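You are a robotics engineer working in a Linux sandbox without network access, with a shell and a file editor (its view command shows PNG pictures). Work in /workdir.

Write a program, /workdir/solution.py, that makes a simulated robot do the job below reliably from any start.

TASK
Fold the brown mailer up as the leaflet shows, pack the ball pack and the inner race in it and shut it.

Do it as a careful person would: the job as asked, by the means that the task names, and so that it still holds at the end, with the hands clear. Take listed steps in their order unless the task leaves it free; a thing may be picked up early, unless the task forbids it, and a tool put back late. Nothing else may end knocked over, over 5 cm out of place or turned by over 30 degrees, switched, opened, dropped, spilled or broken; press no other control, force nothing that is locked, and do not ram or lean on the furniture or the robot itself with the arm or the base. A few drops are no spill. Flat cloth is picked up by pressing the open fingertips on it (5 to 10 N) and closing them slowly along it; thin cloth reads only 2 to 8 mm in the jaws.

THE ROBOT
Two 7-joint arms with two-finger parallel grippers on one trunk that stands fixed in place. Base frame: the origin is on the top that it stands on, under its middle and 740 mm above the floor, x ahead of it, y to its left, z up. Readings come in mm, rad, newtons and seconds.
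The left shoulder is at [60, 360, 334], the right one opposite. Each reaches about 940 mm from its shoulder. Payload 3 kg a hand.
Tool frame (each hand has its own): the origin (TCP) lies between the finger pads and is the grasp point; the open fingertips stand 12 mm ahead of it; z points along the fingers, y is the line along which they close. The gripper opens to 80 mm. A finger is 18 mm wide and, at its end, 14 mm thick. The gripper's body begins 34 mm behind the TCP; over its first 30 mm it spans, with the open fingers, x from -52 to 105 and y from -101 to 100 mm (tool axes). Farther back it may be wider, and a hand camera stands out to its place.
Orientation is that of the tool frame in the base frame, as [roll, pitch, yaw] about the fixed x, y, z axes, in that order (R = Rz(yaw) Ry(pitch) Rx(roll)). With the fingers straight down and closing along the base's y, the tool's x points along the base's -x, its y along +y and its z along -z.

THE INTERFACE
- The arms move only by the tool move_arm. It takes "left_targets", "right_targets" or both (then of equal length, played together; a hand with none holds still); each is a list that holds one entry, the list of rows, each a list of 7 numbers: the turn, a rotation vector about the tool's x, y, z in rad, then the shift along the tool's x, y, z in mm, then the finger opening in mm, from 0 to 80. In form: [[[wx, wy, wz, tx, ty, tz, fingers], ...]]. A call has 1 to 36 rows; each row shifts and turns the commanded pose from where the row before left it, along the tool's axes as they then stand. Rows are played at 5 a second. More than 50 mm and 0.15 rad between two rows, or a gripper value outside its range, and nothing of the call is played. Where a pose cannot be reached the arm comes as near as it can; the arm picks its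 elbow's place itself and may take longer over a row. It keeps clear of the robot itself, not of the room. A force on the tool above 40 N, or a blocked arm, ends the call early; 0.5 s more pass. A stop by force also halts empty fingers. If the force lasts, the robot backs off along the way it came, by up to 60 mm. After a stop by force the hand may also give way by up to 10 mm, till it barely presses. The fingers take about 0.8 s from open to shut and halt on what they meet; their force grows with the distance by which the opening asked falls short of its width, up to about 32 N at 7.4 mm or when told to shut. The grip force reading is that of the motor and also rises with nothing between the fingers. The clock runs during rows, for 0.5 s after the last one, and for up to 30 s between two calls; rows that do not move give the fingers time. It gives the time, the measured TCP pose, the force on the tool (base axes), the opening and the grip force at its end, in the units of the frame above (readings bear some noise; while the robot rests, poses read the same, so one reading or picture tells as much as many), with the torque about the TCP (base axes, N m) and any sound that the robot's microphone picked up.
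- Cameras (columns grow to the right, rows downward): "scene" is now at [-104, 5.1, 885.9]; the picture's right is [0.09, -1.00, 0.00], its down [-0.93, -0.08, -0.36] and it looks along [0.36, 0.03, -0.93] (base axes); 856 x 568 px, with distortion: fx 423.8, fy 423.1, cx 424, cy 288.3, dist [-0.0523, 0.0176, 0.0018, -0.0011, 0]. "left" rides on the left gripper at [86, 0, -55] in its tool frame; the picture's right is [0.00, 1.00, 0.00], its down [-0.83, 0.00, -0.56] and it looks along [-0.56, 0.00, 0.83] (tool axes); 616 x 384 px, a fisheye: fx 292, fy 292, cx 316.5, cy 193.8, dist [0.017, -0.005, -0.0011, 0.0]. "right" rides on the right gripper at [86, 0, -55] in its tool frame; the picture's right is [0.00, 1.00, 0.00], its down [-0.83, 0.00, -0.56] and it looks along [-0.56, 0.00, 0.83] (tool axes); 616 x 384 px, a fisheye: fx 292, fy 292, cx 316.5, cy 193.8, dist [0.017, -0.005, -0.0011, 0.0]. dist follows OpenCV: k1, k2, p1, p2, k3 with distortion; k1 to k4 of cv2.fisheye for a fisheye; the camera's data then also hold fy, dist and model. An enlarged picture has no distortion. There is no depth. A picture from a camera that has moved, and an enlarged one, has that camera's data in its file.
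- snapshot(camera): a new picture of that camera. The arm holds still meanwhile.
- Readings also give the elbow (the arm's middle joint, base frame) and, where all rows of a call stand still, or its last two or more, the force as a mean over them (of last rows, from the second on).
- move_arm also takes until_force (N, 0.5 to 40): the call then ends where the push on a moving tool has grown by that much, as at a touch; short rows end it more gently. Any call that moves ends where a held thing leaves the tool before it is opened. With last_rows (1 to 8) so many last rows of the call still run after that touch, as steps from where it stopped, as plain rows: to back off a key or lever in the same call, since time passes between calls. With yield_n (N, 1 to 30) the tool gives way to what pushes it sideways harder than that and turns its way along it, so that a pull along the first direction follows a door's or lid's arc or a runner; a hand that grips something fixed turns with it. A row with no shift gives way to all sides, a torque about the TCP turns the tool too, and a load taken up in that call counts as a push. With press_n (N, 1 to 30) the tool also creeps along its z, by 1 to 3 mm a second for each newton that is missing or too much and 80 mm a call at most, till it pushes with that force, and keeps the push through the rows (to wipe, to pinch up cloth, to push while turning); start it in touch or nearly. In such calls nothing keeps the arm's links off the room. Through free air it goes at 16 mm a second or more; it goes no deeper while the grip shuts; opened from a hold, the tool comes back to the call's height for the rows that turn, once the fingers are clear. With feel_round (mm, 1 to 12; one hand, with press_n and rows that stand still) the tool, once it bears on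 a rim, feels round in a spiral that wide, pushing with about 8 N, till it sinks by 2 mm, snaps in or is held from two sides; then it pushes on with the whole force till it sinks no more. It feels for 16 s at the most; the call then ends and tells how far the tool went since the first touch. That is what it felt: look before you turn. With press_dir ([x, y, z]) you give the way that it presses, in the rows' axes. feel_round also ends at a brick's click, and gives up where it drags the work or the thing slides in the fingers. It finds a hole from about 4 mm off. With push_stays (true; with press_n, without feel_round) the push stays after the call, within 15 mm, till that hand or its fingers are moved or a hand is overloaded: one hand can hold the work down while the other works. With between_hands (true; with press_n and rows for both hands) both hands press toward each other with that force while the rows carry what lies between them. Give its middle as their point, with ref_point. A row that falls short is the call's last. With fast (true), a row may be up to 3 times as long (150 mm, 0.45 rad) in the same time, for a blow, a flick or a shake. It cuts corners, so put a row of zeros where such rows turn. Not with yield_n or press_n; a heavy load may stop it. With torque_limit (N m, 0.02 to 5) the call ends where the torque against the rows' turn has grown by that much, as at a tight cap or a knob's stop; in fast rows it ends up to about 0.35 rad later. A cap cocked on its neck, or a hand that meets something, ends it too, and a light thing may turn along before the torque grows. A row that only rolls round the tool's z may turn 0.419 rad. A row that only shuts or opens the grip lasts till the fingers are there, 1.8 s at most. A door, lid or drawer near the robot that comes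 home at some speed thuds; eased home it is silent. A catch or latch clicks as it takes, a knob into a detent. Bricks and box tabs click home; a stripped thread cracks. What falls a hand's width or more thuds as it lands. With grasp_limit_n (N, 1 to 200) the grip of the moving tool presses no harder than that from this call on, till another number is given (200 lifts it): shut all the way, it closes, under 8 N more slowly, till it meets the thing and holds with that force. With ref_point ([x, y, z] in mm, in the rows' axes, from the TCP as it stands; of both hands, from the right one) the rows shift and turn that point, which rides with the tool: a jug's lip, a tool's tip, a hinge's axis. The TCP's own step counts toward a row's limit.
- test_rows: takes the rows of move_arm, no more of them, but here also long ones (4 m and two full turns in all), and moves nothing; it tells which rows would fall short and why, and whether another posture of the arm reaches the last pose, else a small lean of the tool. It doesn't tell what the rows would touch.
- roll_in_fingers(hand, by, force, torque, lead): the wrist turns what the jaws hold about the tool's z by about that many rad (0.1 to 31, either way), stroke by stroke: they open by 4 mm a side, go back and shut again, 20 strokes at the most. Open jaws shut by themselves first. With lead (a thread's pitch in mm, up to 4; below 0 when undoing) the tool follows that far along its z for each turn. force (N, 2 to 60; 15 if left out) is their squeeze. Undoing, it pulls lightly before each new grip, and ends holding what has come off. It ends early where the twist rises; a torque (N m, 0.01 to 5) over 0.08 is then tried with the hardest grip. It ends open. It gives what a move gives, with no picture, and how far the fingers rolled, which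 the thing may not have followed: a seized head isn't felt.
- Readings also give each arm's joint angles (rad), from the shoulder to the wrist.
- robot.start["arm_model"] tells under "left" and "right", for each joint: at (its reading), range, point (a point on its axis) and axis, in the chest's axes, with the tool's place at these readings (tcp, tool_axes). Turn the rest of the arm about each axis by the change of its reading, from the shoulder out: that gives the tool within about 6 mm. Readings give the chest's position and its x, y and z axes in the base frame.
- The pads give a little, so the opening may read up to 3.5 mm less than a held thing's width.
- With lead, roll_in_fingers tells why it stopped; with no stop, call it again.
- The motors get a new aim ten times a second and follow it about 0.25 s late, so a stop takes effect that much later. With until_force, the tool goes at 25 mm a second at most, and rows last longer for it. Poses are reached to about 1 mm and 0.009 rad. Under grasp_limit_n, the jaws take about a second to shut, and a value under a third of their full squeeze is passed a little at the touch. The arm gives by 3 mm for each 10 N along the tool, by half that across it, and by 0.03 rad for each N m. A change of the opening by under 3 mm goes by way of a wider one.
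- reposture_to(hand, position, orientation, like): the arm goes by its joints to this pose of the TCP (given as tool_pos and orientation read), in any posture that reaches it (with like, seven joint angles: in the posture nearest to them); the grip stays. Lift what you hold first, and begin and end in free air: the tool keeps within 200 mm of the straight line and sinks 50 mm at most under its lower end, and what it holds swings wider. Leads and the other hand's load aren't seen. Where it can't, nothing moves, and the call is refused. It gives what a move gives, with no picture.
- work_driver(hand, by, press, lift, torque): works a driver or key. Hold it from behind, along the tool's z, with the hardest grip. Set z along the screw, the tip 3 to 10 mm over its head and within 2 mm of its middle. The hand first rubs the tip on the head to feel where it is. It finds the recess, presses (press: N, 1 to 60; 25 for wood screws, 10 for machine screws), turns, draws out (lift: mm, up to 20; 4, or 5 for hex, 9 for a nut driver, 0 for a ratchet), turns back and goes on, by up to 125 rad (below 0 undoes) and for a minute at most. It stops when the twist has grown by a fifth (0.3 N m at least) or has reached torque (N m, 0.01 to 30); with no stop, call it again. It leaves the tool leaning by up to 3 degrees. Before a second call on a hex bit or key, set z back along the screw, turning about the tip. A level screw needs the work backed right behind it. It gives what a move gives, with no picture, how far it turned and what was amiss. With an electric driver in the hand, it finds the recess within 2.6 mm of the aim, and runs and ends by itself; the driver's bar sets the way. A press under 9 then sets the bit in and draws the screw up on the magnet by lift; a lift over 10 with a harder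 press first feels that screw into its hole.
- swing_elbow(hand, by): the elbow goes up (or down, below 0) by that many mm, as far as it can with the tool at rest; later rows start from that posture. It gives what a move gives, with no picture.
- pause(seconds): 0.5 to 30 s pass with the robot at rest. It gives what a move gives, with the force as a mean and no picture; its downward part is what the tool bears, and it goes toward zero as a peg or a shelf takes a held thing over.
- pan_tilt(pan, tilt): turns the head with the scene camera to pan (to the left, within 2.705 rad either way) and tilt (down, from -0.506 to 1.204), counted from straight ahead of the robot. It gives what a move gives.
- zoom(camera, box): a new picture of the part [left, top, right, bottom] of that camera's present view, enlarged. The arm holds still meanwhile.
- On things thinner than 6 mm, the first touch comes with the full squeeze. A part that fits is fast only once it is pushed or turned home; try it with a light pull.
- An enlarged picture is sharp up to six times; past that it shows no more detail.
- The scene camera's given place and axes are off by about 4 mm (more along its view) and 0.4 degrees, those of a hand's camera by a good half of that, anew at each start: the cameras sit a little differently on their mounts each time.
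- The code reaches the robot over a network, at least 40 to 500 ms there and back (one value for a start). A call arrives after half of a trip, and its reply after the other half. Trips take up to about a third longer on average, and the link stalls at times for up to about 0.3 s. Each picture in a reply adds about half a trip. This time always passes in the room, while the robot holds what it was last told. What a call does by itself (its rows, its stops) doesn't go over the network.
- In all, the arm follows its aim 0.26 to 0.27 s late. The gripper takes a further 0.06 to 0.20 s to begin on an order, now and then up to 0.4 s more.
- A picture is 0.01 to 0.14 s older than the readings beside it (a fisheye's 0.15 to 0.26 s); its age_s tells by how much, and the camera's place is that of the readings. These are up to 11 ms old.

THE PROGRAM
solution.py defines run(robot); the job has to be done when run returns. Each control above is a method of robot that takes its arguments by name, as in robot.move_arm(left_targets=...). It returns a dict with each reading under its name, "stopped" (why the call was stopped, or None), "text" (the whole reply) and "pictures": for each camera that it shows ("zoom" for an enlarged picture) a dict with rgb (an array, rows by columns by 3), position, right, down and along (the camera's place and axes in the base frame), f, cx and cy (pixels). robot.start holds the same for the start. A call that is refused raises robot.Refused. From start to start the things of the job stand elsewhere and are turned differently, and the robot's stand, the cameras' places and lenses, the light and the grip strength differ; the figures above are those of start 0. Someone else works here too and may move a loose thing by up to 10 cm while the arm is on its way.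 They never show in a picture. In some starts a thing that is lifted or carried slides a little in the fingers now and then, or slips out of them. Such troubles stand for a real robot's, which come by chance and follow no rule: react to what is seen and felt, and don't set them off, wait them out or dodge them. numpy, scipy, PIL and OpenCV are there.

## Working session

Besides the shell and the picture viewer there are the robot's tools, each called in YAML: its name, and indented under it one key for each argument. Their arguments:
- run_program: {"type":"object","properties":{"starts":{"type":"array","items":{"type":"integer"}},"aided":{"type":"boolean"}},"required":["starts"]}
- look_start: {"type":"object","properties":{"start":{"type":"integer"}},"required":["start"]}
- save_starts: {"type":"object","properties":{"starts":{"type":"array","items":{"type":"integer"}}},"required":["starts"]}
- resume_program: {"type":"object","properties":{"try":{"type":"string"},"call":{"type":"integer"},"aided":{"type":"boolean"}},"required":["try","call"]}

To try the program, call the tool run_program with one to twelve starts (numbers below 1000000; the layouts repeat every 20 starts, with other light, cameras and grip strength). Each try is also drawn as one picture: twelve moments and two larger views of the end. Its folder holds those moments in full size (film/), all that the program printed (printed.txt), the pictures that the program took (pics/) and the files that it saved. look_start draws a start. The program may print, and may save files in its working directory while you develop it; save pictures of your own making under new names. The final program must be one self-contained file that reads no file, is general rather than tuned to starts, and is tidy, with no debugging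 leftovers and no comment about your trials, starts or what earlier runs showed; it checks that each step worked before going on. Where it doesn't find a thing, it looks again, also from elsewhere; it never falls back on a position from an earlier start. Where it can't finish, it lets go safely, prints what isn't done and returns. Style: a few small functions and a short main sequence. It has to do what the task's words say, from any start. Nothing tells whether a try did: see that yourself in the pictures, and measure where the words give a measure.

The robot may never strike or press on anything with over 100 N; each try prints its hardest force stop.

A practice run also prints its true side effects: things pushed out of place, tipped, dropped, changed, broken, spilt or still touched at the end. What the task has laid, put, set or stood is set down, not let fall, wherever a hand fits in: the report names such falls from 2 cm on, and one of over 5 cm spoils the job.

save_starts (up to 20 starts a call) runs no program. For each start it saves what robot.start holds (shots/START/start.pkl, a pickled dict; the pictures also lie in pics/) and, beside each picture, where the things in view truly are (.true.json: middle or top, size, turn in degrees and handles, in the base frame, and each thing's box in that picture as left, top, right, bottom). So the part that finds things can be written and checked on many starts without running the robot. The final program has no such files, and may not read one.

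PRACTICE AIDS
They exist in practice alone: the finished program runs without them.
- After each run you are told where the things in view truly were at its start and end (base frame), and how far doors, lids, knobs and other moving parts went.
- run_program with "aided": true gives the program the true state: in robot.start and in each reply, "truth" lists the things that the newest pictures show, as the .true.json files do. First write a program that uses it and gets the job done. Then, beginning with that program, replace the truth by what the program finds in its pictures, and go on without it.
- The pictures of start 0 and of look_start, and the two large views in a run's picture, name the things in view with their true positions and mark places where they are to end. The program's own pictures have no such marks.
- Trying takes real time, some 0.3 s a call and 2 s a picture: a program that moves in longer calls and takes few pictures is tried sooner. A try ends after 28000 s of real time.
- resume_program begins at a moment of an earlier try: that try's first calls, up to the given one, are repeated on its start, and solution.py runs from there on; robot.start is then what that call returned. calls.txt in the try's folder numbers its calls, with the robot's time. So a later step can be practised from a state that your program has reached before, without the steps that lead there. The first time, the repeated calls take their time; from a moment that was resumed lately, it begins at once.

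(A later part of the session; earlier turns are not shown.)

```bash
cd /workdir; ls dev runs; cat solution.py
```

```text
dev:
__pycache__
core.py
drive.py
fitik.py
g1.py
g2.py
ghost.py
hand.pkl
job.py
kin.py
lg.sh
lib.py
log.txt
mont.py
ortho.py
post.py
r1.py
starts.py
t1.py
t2.py
t3.py
twin.py

runs:
002_start11
003_start11
004_start11
005_start10
006_start10
007_start10
008_start10
009_start10
010_start10
011_start10
012_start10
013_start10
014_start10
014_start14
015_start14
016_start14
017_start10
018_start10
018_start14
018_start30
019_start10
019_start14
020_start10
020_start30
020_start50
021_start0
022_start0
023_start0
024_start0
025_start0
026_start0
027_start0
027_start10
028_start10
029_start0
import sys; sys.path.insert(0,'/workdir/dev')
from drive import *
def run(robot):
    arms,eyes=begin(robot)
    try:
        rest(arms,LEFT,RIGHT)
        raise_front_wall(arms,eyes.flat_blank()); turn_round(arms,eyes,eyes.flat_blank())
        raise_back_wall(arms,eyes.box())
        rest(arms,LEFT,RIGHT)
        box=station(eyes,LEFT); grip_front_wall(arms,RIGHT,eyes.box(),box); eyes.box()
        fold_ears(arms,LEFT,box,24); eyes.box()
        arms.robot.chunk=5
        roll_side(arms,LEFT,box)
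    except Failed as e: print('FAILED',e)
    eyes.box()
```

```bash
cd /workdir/dev; cat core.py; cat job.py
```

```text
import numpy as np
import cv2
from scipy.spatial.transform import Rotation

X, Y, Z = np.eye(3)
LEFT, RIGHT = 1, -1
NAME = {LEFT: "left", RIGHT: "right"}
DOWN = np.diag([-1.0, 1.0, -1.0])
CELL = 535


class Failed(Exception):
    """A step did not do what it should."""


def vec(*v):
    return np.array(v, float)


def rot(axis, degrees):
    return Rotation.from_rotvec(np.radians(degrees) * axis).as_matrix()


def lean(azimuth, pitch):
    """Fingers down, the wrist leaning by pitch toward azimuth, the camera on the other side."""
    return rot(Z, azimuth) @ rot(Y, pitch) @ DOWN


def between(a, b, step, turn):
    """Poses on the straight way from pose a to pose b, without a."""
    w = Rotation.from_matrix(a[1].T @ b[1]).as_rotvec()
    n = int(max(1, np.ceil(np.linalg.norm(b[0] - a[0]) / step), np.ceil(np.linalg.norm(w) / turn)))
    return [(a[0] + (b[0] - a[0]) * k / n, a[1] @ Rotation.from_rotvec(w * k / n).as_matrix())
            for k in range(1, n + 1)]


class Place:
    """A level frame on the table."""

    def __init__(self, x, y, heading):
        self.at, self.heading, self.axes = vec(x, y, 0), (heading + 180) % 360 - 180, rot(Z, heading)

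    def point(self, *p):
        return self.at + self.axes @ np.ravel(p)

    def local(self, p):
        return (p - self.at) @ self.axes

    def pose(self, p, axes):
        return self.point(p), self.axes @ axes

    def turned(self, degrees):
        return Place(*self.at[:2], self.heading + degrees)


class Chain:
    """The links of one arm, worked out for many postures at once."""

    def __init__(self, start, hand):
        model, chest = start["arm_model"][NAME[hand]], np.array(start["chest position"])
        self.hand, self.at, self.axis = hand, np.array(model["at"]), np.array(model["axis"])
        self.point, self.tcp = model["point"] + chest, model["tcp"] + chest
        self.tool, (self.low, self.high) = np.array(model["tool_axes"]).T, np.array(model["range"]).T

    def place(self, q):
        turn, shift, points, axes = np.tile(np.eye(3), (len(q), 1, 1)), 0, [], []
        for j in range(7):
            points.append(turn @ self.point[j] + shift)
            axes.append(turn @ self.axis[j])
            turn = turn @ Rotation.from_rotvec(np.outer(q[:, j] - self.at[j], self.axis[j])).as_matrix()
            shift = points[-1] - turn @ self.point[j]
        return np.stack(points, 1), np.stack(axes, 1), turn @ self.tcp + shift, turn @ self.tool

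    def follow(self, q, pose, steps):
        """Goes to a pose with the least turning of the joints, as the arm itself does."""
        for _ in range(steps):
            points, axes, p, tool = self.place(q)
            miss = np.hstack([(pose[0] - p) / 300, Rotation.from_matrix(pose[1] @ tool.transpose(0, 2, 1)).as_rotvec()])
            jacobian = np.concatenate([np.cross(axes, p[:, None] - points) / 300, axes], 2)
            change = jacobian @ np.linalg.solve(jacobian.transpose(0, 2, 1) @ jacobian + 1e-4 * np.eye(6), miss[..., None])
            q = q + change[..., 0] / np.maximum(1, abs(change).max(1) / 0.4)
        return q, np.linalg.norm(miss, axis=1)

    def balls(self, q):
        """Middles and radii of balls that fill the arm, from the upper arm to the hand."""
        points, axes, p, tool = self.place(q)
        elbow, wrist, flange = points[:, 3], points[:, 4], points[:, 6]
        fore = axes[:, 4] * np.sign(((wrist - elbow) * axes[:, 4]).sum(1, keepdims=True))
        bulge = 70 * axes[:, 5]
        middles = [(points[:, 1] + points[:, 2]) / 2, points[:, 2], elbow, wrist - 300 * fore, wrist - 170 * fore + bulge,
                   wrist + bulge, wrist, flange - 130 * tool[..., 2], flange - 30 * tool[..., 2]]
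        middles += [p + tool @ v for v in ([0, 75, -62], [0, -75, -62], [0, 0, -55], [94, 0, -66])]
        return np.stack(middles, 1), vec(65, 65, 85, 62, 50, 48, 55, 50, 48, 28, 28, 40, 24)

    def room(self, q, others):
        """The least clearance, in mm, to the joints' stops, the cell, the mast and the other arm."""
        middles, radii = self.balls(q)
        x, y, z = np.moveaxis(middles, 2, 0)
        foot = np.hypot(np.hypot(x - self.point[0, 0], abs(y) - abs(self.point[0, 1])), np.maximum(z - 334, 0))
        gaps = [CELL - abs(y) - radii, np.hypot(x, y) - 55 - radii, np.maximum(x + 96, z - 400) - radii,
                (np.maximum(z, x - 412) - radii)[:, :9] + 10, (foot - 80 - radii)[:, 3:], y[:, 2:3] * self.hand - 190,
                150 * np.minimum(q - self.low, self.high - q) - 10,
                (np.linalg.norm(middles[:, :, None] - others[0], axis=3) - radii[:, None] - others[1]).min(2)]
        return np.hstack(gaps).min(1)

    def best_posture(self, now, poses, others):
        """The posture at the first pose that leaves most room on the way there and through the other poses."""
        seeds = np.random.default_rng(0).uniform([-1.3, 0, -1.3, 1.8, -1.4, 0.3, -3.4], [1.6, 0.8, 1.6, 2.8, 1.4, 1.8, 1.9], (160, 7))
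        first, miss = self.follow(np.vstack([now, seeds]), poses[0], 25)
        first = first[miss < 0.003]
        if not len(first):
            raise Failed("a pose is out of reach")
        room, start = np.full(len(first), 45.0), self.place(now[None])[2]
        for share in np.linspace(0.15, 1, 7):
            q = now + share * (first - now)
            astray = np.linalg.norm(self.place(q)[2] - start - share * (poses[0][0] - start), axis=1)
            room = np.minimum.reduce([room, self.room(q, others) + 40 * (1 - share), 110 - astray])
        q = first
        for a, b in zip(poses, poses[1:]):
            for pose in between(a, b, 40, 0.2):
                q, miss = self.follow(q, pose, 3)
                room = np.minimum.reduce([room, self.room(q, others), 45 - 3000 * np.maximum(miss - 0.003, 0)])
        return first[np.argmax(room - 2 * np.linalg.norm(first - now, axis=1) - 3 * abs(first[:, 2]))]


class Arms:
    """Keeps the commanded poses and plays ways through (position, axes[, opening]) stops."""

    def __init__(self, robot):
        self.robot, self.reading = robot, robot.start
        self.chain = {h: Chain(robot.start, h) for h in NAME}
        self.aim = {h: self.pose(h) for h in NAME}
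        self.opening = {h: float(np.clip(self.read(h, "finger_gap"), 0, 80)) for h in NAME}

    def read(self, hand, what):
        return np.array(self.reading[f"{NAME[hand]}_{what}"], float)

    def pose(self, hand):
        return self.read(hand, "tool_pos"), Rotation.from_euler("xyz", self.read(hand, "orientation")).as_matrix()

    def rows(self, hand, stops, step, turn):
        rows = []
        for stop in stops:
            way = between(self.aim[hand], stop, step, turn)
            opening = stop[2] if len(stop) > 2 else self.opening[hand]
            for k, (p, axes) in enumerate(way, 1):
                p0, axes0 = self.aim[hand]
                gap = self.opening[hand] + (opening - self.opening[hand]) * k / len(way)
                rows.append([*Rotation.from_matrix(axes0.T @ axes).as_rotvec(), *(p - p0) @ axes0, gap])
                self.aim[hand] = p, axes
            self.opening[hand] = opening
        return np.array(rows)

    def play(self, ways, step=40, turn=0.13, **options):
        """Returns whether a touch that was asked for ended the move."""
        rows = {h: self.rows(h, stops, step, turn) for h, stops in ways.items()}
        count = max(map(len, rows.values()))
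        for h, r in rows.items():
            rows[h] = np.vstack([r] + [r[-1] * np.eye(7)[6]] * (count - len(r)))
        for k in range(0, count, 36):
            targets = {f"{NAME[h]}_targets": [r[k:k + 36].tolist()] for h, r in rows.items()}
            self.reading = self.robot.move_arm(**targets, **options)
            stopped = self.reading["stopped"] or ("out of reach" if "out of reach" in self.reading["text"] else None)
            if stopped:
                break
        for h in NAME:
            if stopped or h not in ways or "press_n" in options:
                self.aim[h] = self.pose(h)
        if stopped and "as much as was asked" not in stopped:
            raise Failed(stopped)
        return bool(stopped)

    def go(self, hand, *stops, **options):
        return self.play({hand: stops}, **options)

    def shifted(self, hand, *by):
        return self.aim[hand][0] + np.ravel(by), self.aim[hand][1]

    def fingers(self, hand, opening, **options):
        self.go(hand, *[(*self.aim[hand], opening)] * 4, **options)
        return float(self.read(hand, "finger_gap"))

    def touch_down(self, hand, depth, force=2.5):
        if not self.go(hand, self.shifted(hand, 0, 0, -depth), step=0.7, until_force=force):
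            raise Failed("nothing under the fingers")

    def press(self, hand, force):
        down = self.aim[hand][1].T @ -Z
        self.go(hand, *[self.aim[hand]] * 6, press_n=force, press_dir=down.tolist(), push_stays=True)

    def prepare(self, hand, pose, *later):
        """Goes to a pose through free air, in a posture that suits the later ones."""
        others = self.chain[-hand].balls(self.read(-hand, "joint angles")[None])
        like = self.chain[hand].best_posture(self.read(hand, "joint angles"), [pose, *later], others)
        self.reading = self.robot.reposture_to(
            hand=NAME[hand], position=pose[0].tolist(), like=like.tolist(),
            orientation=Rotation.from_matrix(pose[1]).as_euler("xyz").tolist())
        self.aim = {h: self.pose(h) for h in NAME}


def fingertip(axes, toward, opening=0):
    """From the TCP to the fingers' corner that stands out most in a direction."""
    side = np.tanh(6 * (toward @ axes))
    return axes @ vec(8 * side[0], (13 + opening / 2) * side[1], 11.5)
from core import *

FRONT, SIDE, WALL = 56.5, 93.0, 65.0


def rest(arms, *hands):
    for hand in hands:
        arms.prepare(hand, (vec(540, 290 * hand, 330), DOWN))


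def nudge(arms, blank, side, degrees):
    """Pushes one side flap forward by its back edge, so that the blank swings about its other side."""
    hand, edge, pivot = -side, vec(-53.5, 178 * side, 0), vec(-68, -99 * side, 0)
    start = blank.point(edge - 16 * X)
    axes = lean(hand * np.interp(abs(start[1]), [100, 180], [0, 25]), 40)
    tip = fingertip(axes, -Z)
    start = start - tip
    arms.prepare(hand, (start + vec(170, 0, 130), axes), (start, axes), (start + 200 * X, axes))
    arms.go(hand, (start + 30 * Z, axes, 0), (start + 5 * Z, axes))
    arms.touch_down(hand, 9, force=2)
    height = (arms.aim[hand][0][2] + 0.9 + tip[2]) * Z
    way = [arms.shifted(hand, 0, 0, 0.9)]
    for a in np.linspace(0, degrees, 2 + int(degrees / 3)):
        way.append((blank.point(pivot + rot(Z, -side * a) @ (edge - 5 * X - pivot)) - tip + height, axes))
    arms.go(hand, *way, step=9)
    arms.go(hand, arms.shifted(hand, -6, 0, 12), arms.shifted(hand, 80, 0, 190))
    rest(arms, hand)


def bring_to_edge(arms, eyes):
    """Walks the flat blank forward till its front wall juts out over the table's edge."""
    for _ in range(7):
        blank = eyes.flat_blank()
        short = eyes.edge - 62 - 68 - blank.point(-68, 0, 0)[0]
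        if short < 18 and abs(blank.heading) < 12:
            return blank
        swing = max(np.degrees(short / 99), abs(blank.heading))
        beyond = min((swing - abs(blank.heading)) / 2, 24)
        nudge(arms, blank, LEFT if blank.heading > 0 else RIGHT, abs(blank.heading) + (beyond if beyond > 5 else 2 * beyond))
    raise Failed("the blank did not come to the table's edge")


def hold_down(arms, hand, place, point, axes, force=22):
    p, axes = place.pose(point, axes)
    p = p - fingertip(axes, -Z)
    arms.prepare(hand, (p + 110 * Z, axes), (p, axes))
    arms.go(hand, (p + 90 * Z, axes, 0), (p + 5 * Z, axes))
    arms.touch_down(hand, 9)
    arms.press(hand, force)


def raise_front_wall(arms, blank):
    hand = max(NAME, key=lambda h: blank.point(110, 66 * h, 0)[0])

    def behind(angle, radius=54):
        axes = lean(33 * hand, np.interp(angle, [30, 90, 150], [85, 60, 25]))
        swing = blank.axes @ rot(Y, -angle)
        spot = blank.point(FRONT, 66 * hand, 1.5) + swing @ vec(radius, 0, -1.5)
        return spot - fingertip(axes, swing @ vec(-0.2, 0, 1)), axes

    hold_down(arms, -hand, blank, (-24, -58 * hand, 3), rot(X, -5 * hand) @ lean(0, -6), force=26)
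    p, axes = behind(0)
    arms.prepare(hand, (p + vec(60, 40 * hand, 130), axes), *map(behind, range(0, 141, 35)))
    arms.go(hand, (p + vec(45, 30 * hand, -10), axes, 0), (p - 8 * Z, axes))
    arms.go(hand, *map(behind, np.arange(0, 141, 5)))
    arms.go(hand, *map(behind, np.arange(132, 60, -12)), (behind(66)[0] + vec(40, 30 * hand, 90), behind(66)[1]))
    arms.go(-hand, arms.shifted(-hand, 0, 0, 110))
    rest(arms, hand, -hand)


def grip_front_wall(arms, hand, box, offset, *goals):
    """Grips the standing front wall, offset from its middle, and slides the box through the goals. The box's x points to its lid."""
    way = [Place(*box.point(-12, 0, 0)[:2], box.heading)]
    for goal in goals:
        last, turn = way[-1], (goal.heading - way[-1].heading + 180) % 360 - 180
        count = 1 + int(max(abs(turn) / 4, np.linalg.norm(goal.at - last.at) / 10))
        way += [Place(*(last.at + k * (goal.at - last.at))[:2], last.heading + k * turn) for k in np.arange(1, count + 1) / count]
    way = [place.pose((-FRONT, offset * hand, 50), lean(-90 * hand, -10)) for place in way]
    p, axes = way[0]
    beside = p - box.axes @ vec(0, 15 * hand, 0)
    arms.prepare(hand, (beside + 210 * Z, axes), *way)
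    arms.go(hand, (beside + 60 * Z, axes, 50), (beside, axes), (beside, axes), ((beside + p) / 2, axes), (p, axes))
    if not 0.5 < arms.fingers(hand, 0) < 6:
        raise Failed("the front wall is not in the fingers")
    arms.go(hand, *way)


def let_go(arms, hand):
    p, axes = arms.aim[hand]
    arms.go(hand, (p, axes, 25), (p, axes, 50), (p, axes), (p, axes), (p + 80 * Z, axes))


def turn_round(arms, eyes, blank):
    x = eyes.edge - 105
    grip_front_wall(arms, RIGHT, blank.turned(180), 42, Place(x + 25, 0, 170), Place(x + 25, 0, 90), Place(x, 60, 0))
    let_go(arms, RIGHT)


def raise_back_wall(arms, box):
    def behind(angle):
        azimuth, pitch, radius, y = (np.interp(angle, [85, 130], v) for v in ([70, 40], [85, 50], [135, 85], [120, 70]))
        swing, axes = rot(Y, -angle), lean(azimuth, pitch)
        spot = vec(FRONT, y, 1.5) + swing @ vec(radius, 0, -1.5)
        return box.pose(spot - fingertip(axes, swing @ vec(0, -0.2, 1)), axes)

    hold_down(arms, RIGHT, box, (-10, -30, 3), DOWN)
    p, axes = behind(0)
    arms.prepare(LEFT, (p + vec(50, 30, 140), axes), *map(behind, range(0, 146, 20)))
    arms.go(LEFT, (p + vec(30, 40, -25), axes, 0), (p - 25 * Z, axes))
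    arms.go(LEFT, *map(behind, [*range(0, 86, 5), *range(80, 35, -10)]))
    arms.go(RIGHT, arms.shifted(RIGHT, 0, 0, 110))
    hold_down(arms, RIGHT, box, (0, -200, 3), rot(Y, 12) @ lean(90, 0))
    arms.go(LEFT, *map(behind, range(45, 146, 5)))
    arms.go(LEFT, *map(behind, range(140, 55, -10)))
    arms.go(LEFT, arms.shifted(LEFT, 60, 60, 20))
    arms.go(RIGHT, arms.shifted(RIGHT, 0, 0, 110))


def station(eyes, side):
    return Place(eyes.edge - 70, 0, -35 * side)


def fold_ear(arms, hand, box, end, slant):
    """end: 1 at the back wall, -1 at the front wall. slant: how many degrees that wall leans outward."""
    axes, out = lean(90 * hand, 70), 38 * np.tan(np.radians(slant))

    def at(inward, y, opening=0):
        """Puts the middle of the fingertips there; inward counts from the wall's foot."""
        return (*box.pose(vec(end * (FRONT - inward), y * hand, 39) - 12 * axes[:, 2], axes), opening)

    gap = 11 + out / 3
    arms.go(hand, at(-30 - out, 190), at(-30 - out, 160), at(-28 - out, 129))
    arms.go(hand, at(0, 129), at(33, 126), at(36, 110), at(35, 97), step=9)
    middle = 3 - out
    arms.go(hand, at(20 - out / 2, 98, 28), at(middle, 98, 66), at(middle, 98, 66), at(middle, 72, 66), step=9)
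    arms.go(hand, *[at(middle, 72, opening) for opening in (55, 44, 33, 24, gap, gap, gap)])
    arms.go(hand, at(middle, 72, 30), at(middle, 72, 50), at(middle, 120, 50), at(middle, 190), step=20)


def fold_ears(arms, hand, box, slant):
    arms.prepare(hand, *[box.pose(p, lean(90 * hand, 70)) for p in ((-70, 215 * hand, 150), (-55, 85 * hand, 43), (70, 85 * hand, 43))])
    fold_ear(arms, hand, box, -1, 0)
    fold_ear(arms, hand, box, 1, slant)


def brace_back_wall(arms, holder, box):
    """One hand pushes the lid upright; the holder sinks till its body keeps the back ear, and so the back wall, in place."""
    hand, axes = -holder, lean(-90 * holder, 70)

    def behind(angle, y=122):
        return box.pose(vec(FRONT, y * hand, 0) + rot(Y, -angle) @ vec(135, 0, -16) - 12 * axes[:, 2], axes)

    arms.go(hand, behind(45, 200), behind(45))
    arms.go(hand, *map(behind, range(48, 100, 3)))
    p, tool = arms.aim[holder]
    arms.go(holder, (p + 14 * tool[:, 2], rot(box.axes[:, 1], 2) @ tool), step=3)
    arms.press(holder, 26)
    arms.go(hand, behind(80), behind(80, 230))


def roll_side(arms, hand, box):
    def at(y, z, tilt=0, opening=80):
        """Puts the middle of the inner fingertip there."""
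        axes = rot(X, -hand * tilt) @ DOWN
        return (*box.pose(vec(-6, y * hand, z) - axes @ vec(0, -(7 + opening / 2) * hand, 12), axes), opening)

    def under(angle):
        spot = vec(0, SIDE, 1.5) + rot(X, angle) @ vec(0, np.interp(angle, [30, 90], [123, 112]), -9)
        return at(*spot[1:], np.interp(angle, [0, 50, 95], [50, 50, 0]), np.interp(angle, [50, 90], [0, 80]))

    arms.prepare(hand, at(270, 110, 50, 0), under(0), under(45), under(90), at(50, 80), at(76, 32, 0, 11))
    arms.go(hand, at(255, -11, 50, 0), at(217, -11, 50, 0))
    arms.go(hand, *map(under, range(0, 96, 5)))
    arms.go(hand, at(85, 113), at(70, 105), at(58, 92), at(52, 78), at(50, 64), at(52, 50, 0, 70), at(56, 38, 0, 50), at(60, 32, 0, 36), step=7)
    arms.go(hand, at(66, 32, 0, 23), at(72, 32, 0, 16), at(76, 32, 0, 11), step=3)
    arms.fingers(hand, 0)
    arms.go(hand, at(62, 32, 0, 40), at(62, 32, 0, 40), at(62, 130, 0, 40))
```

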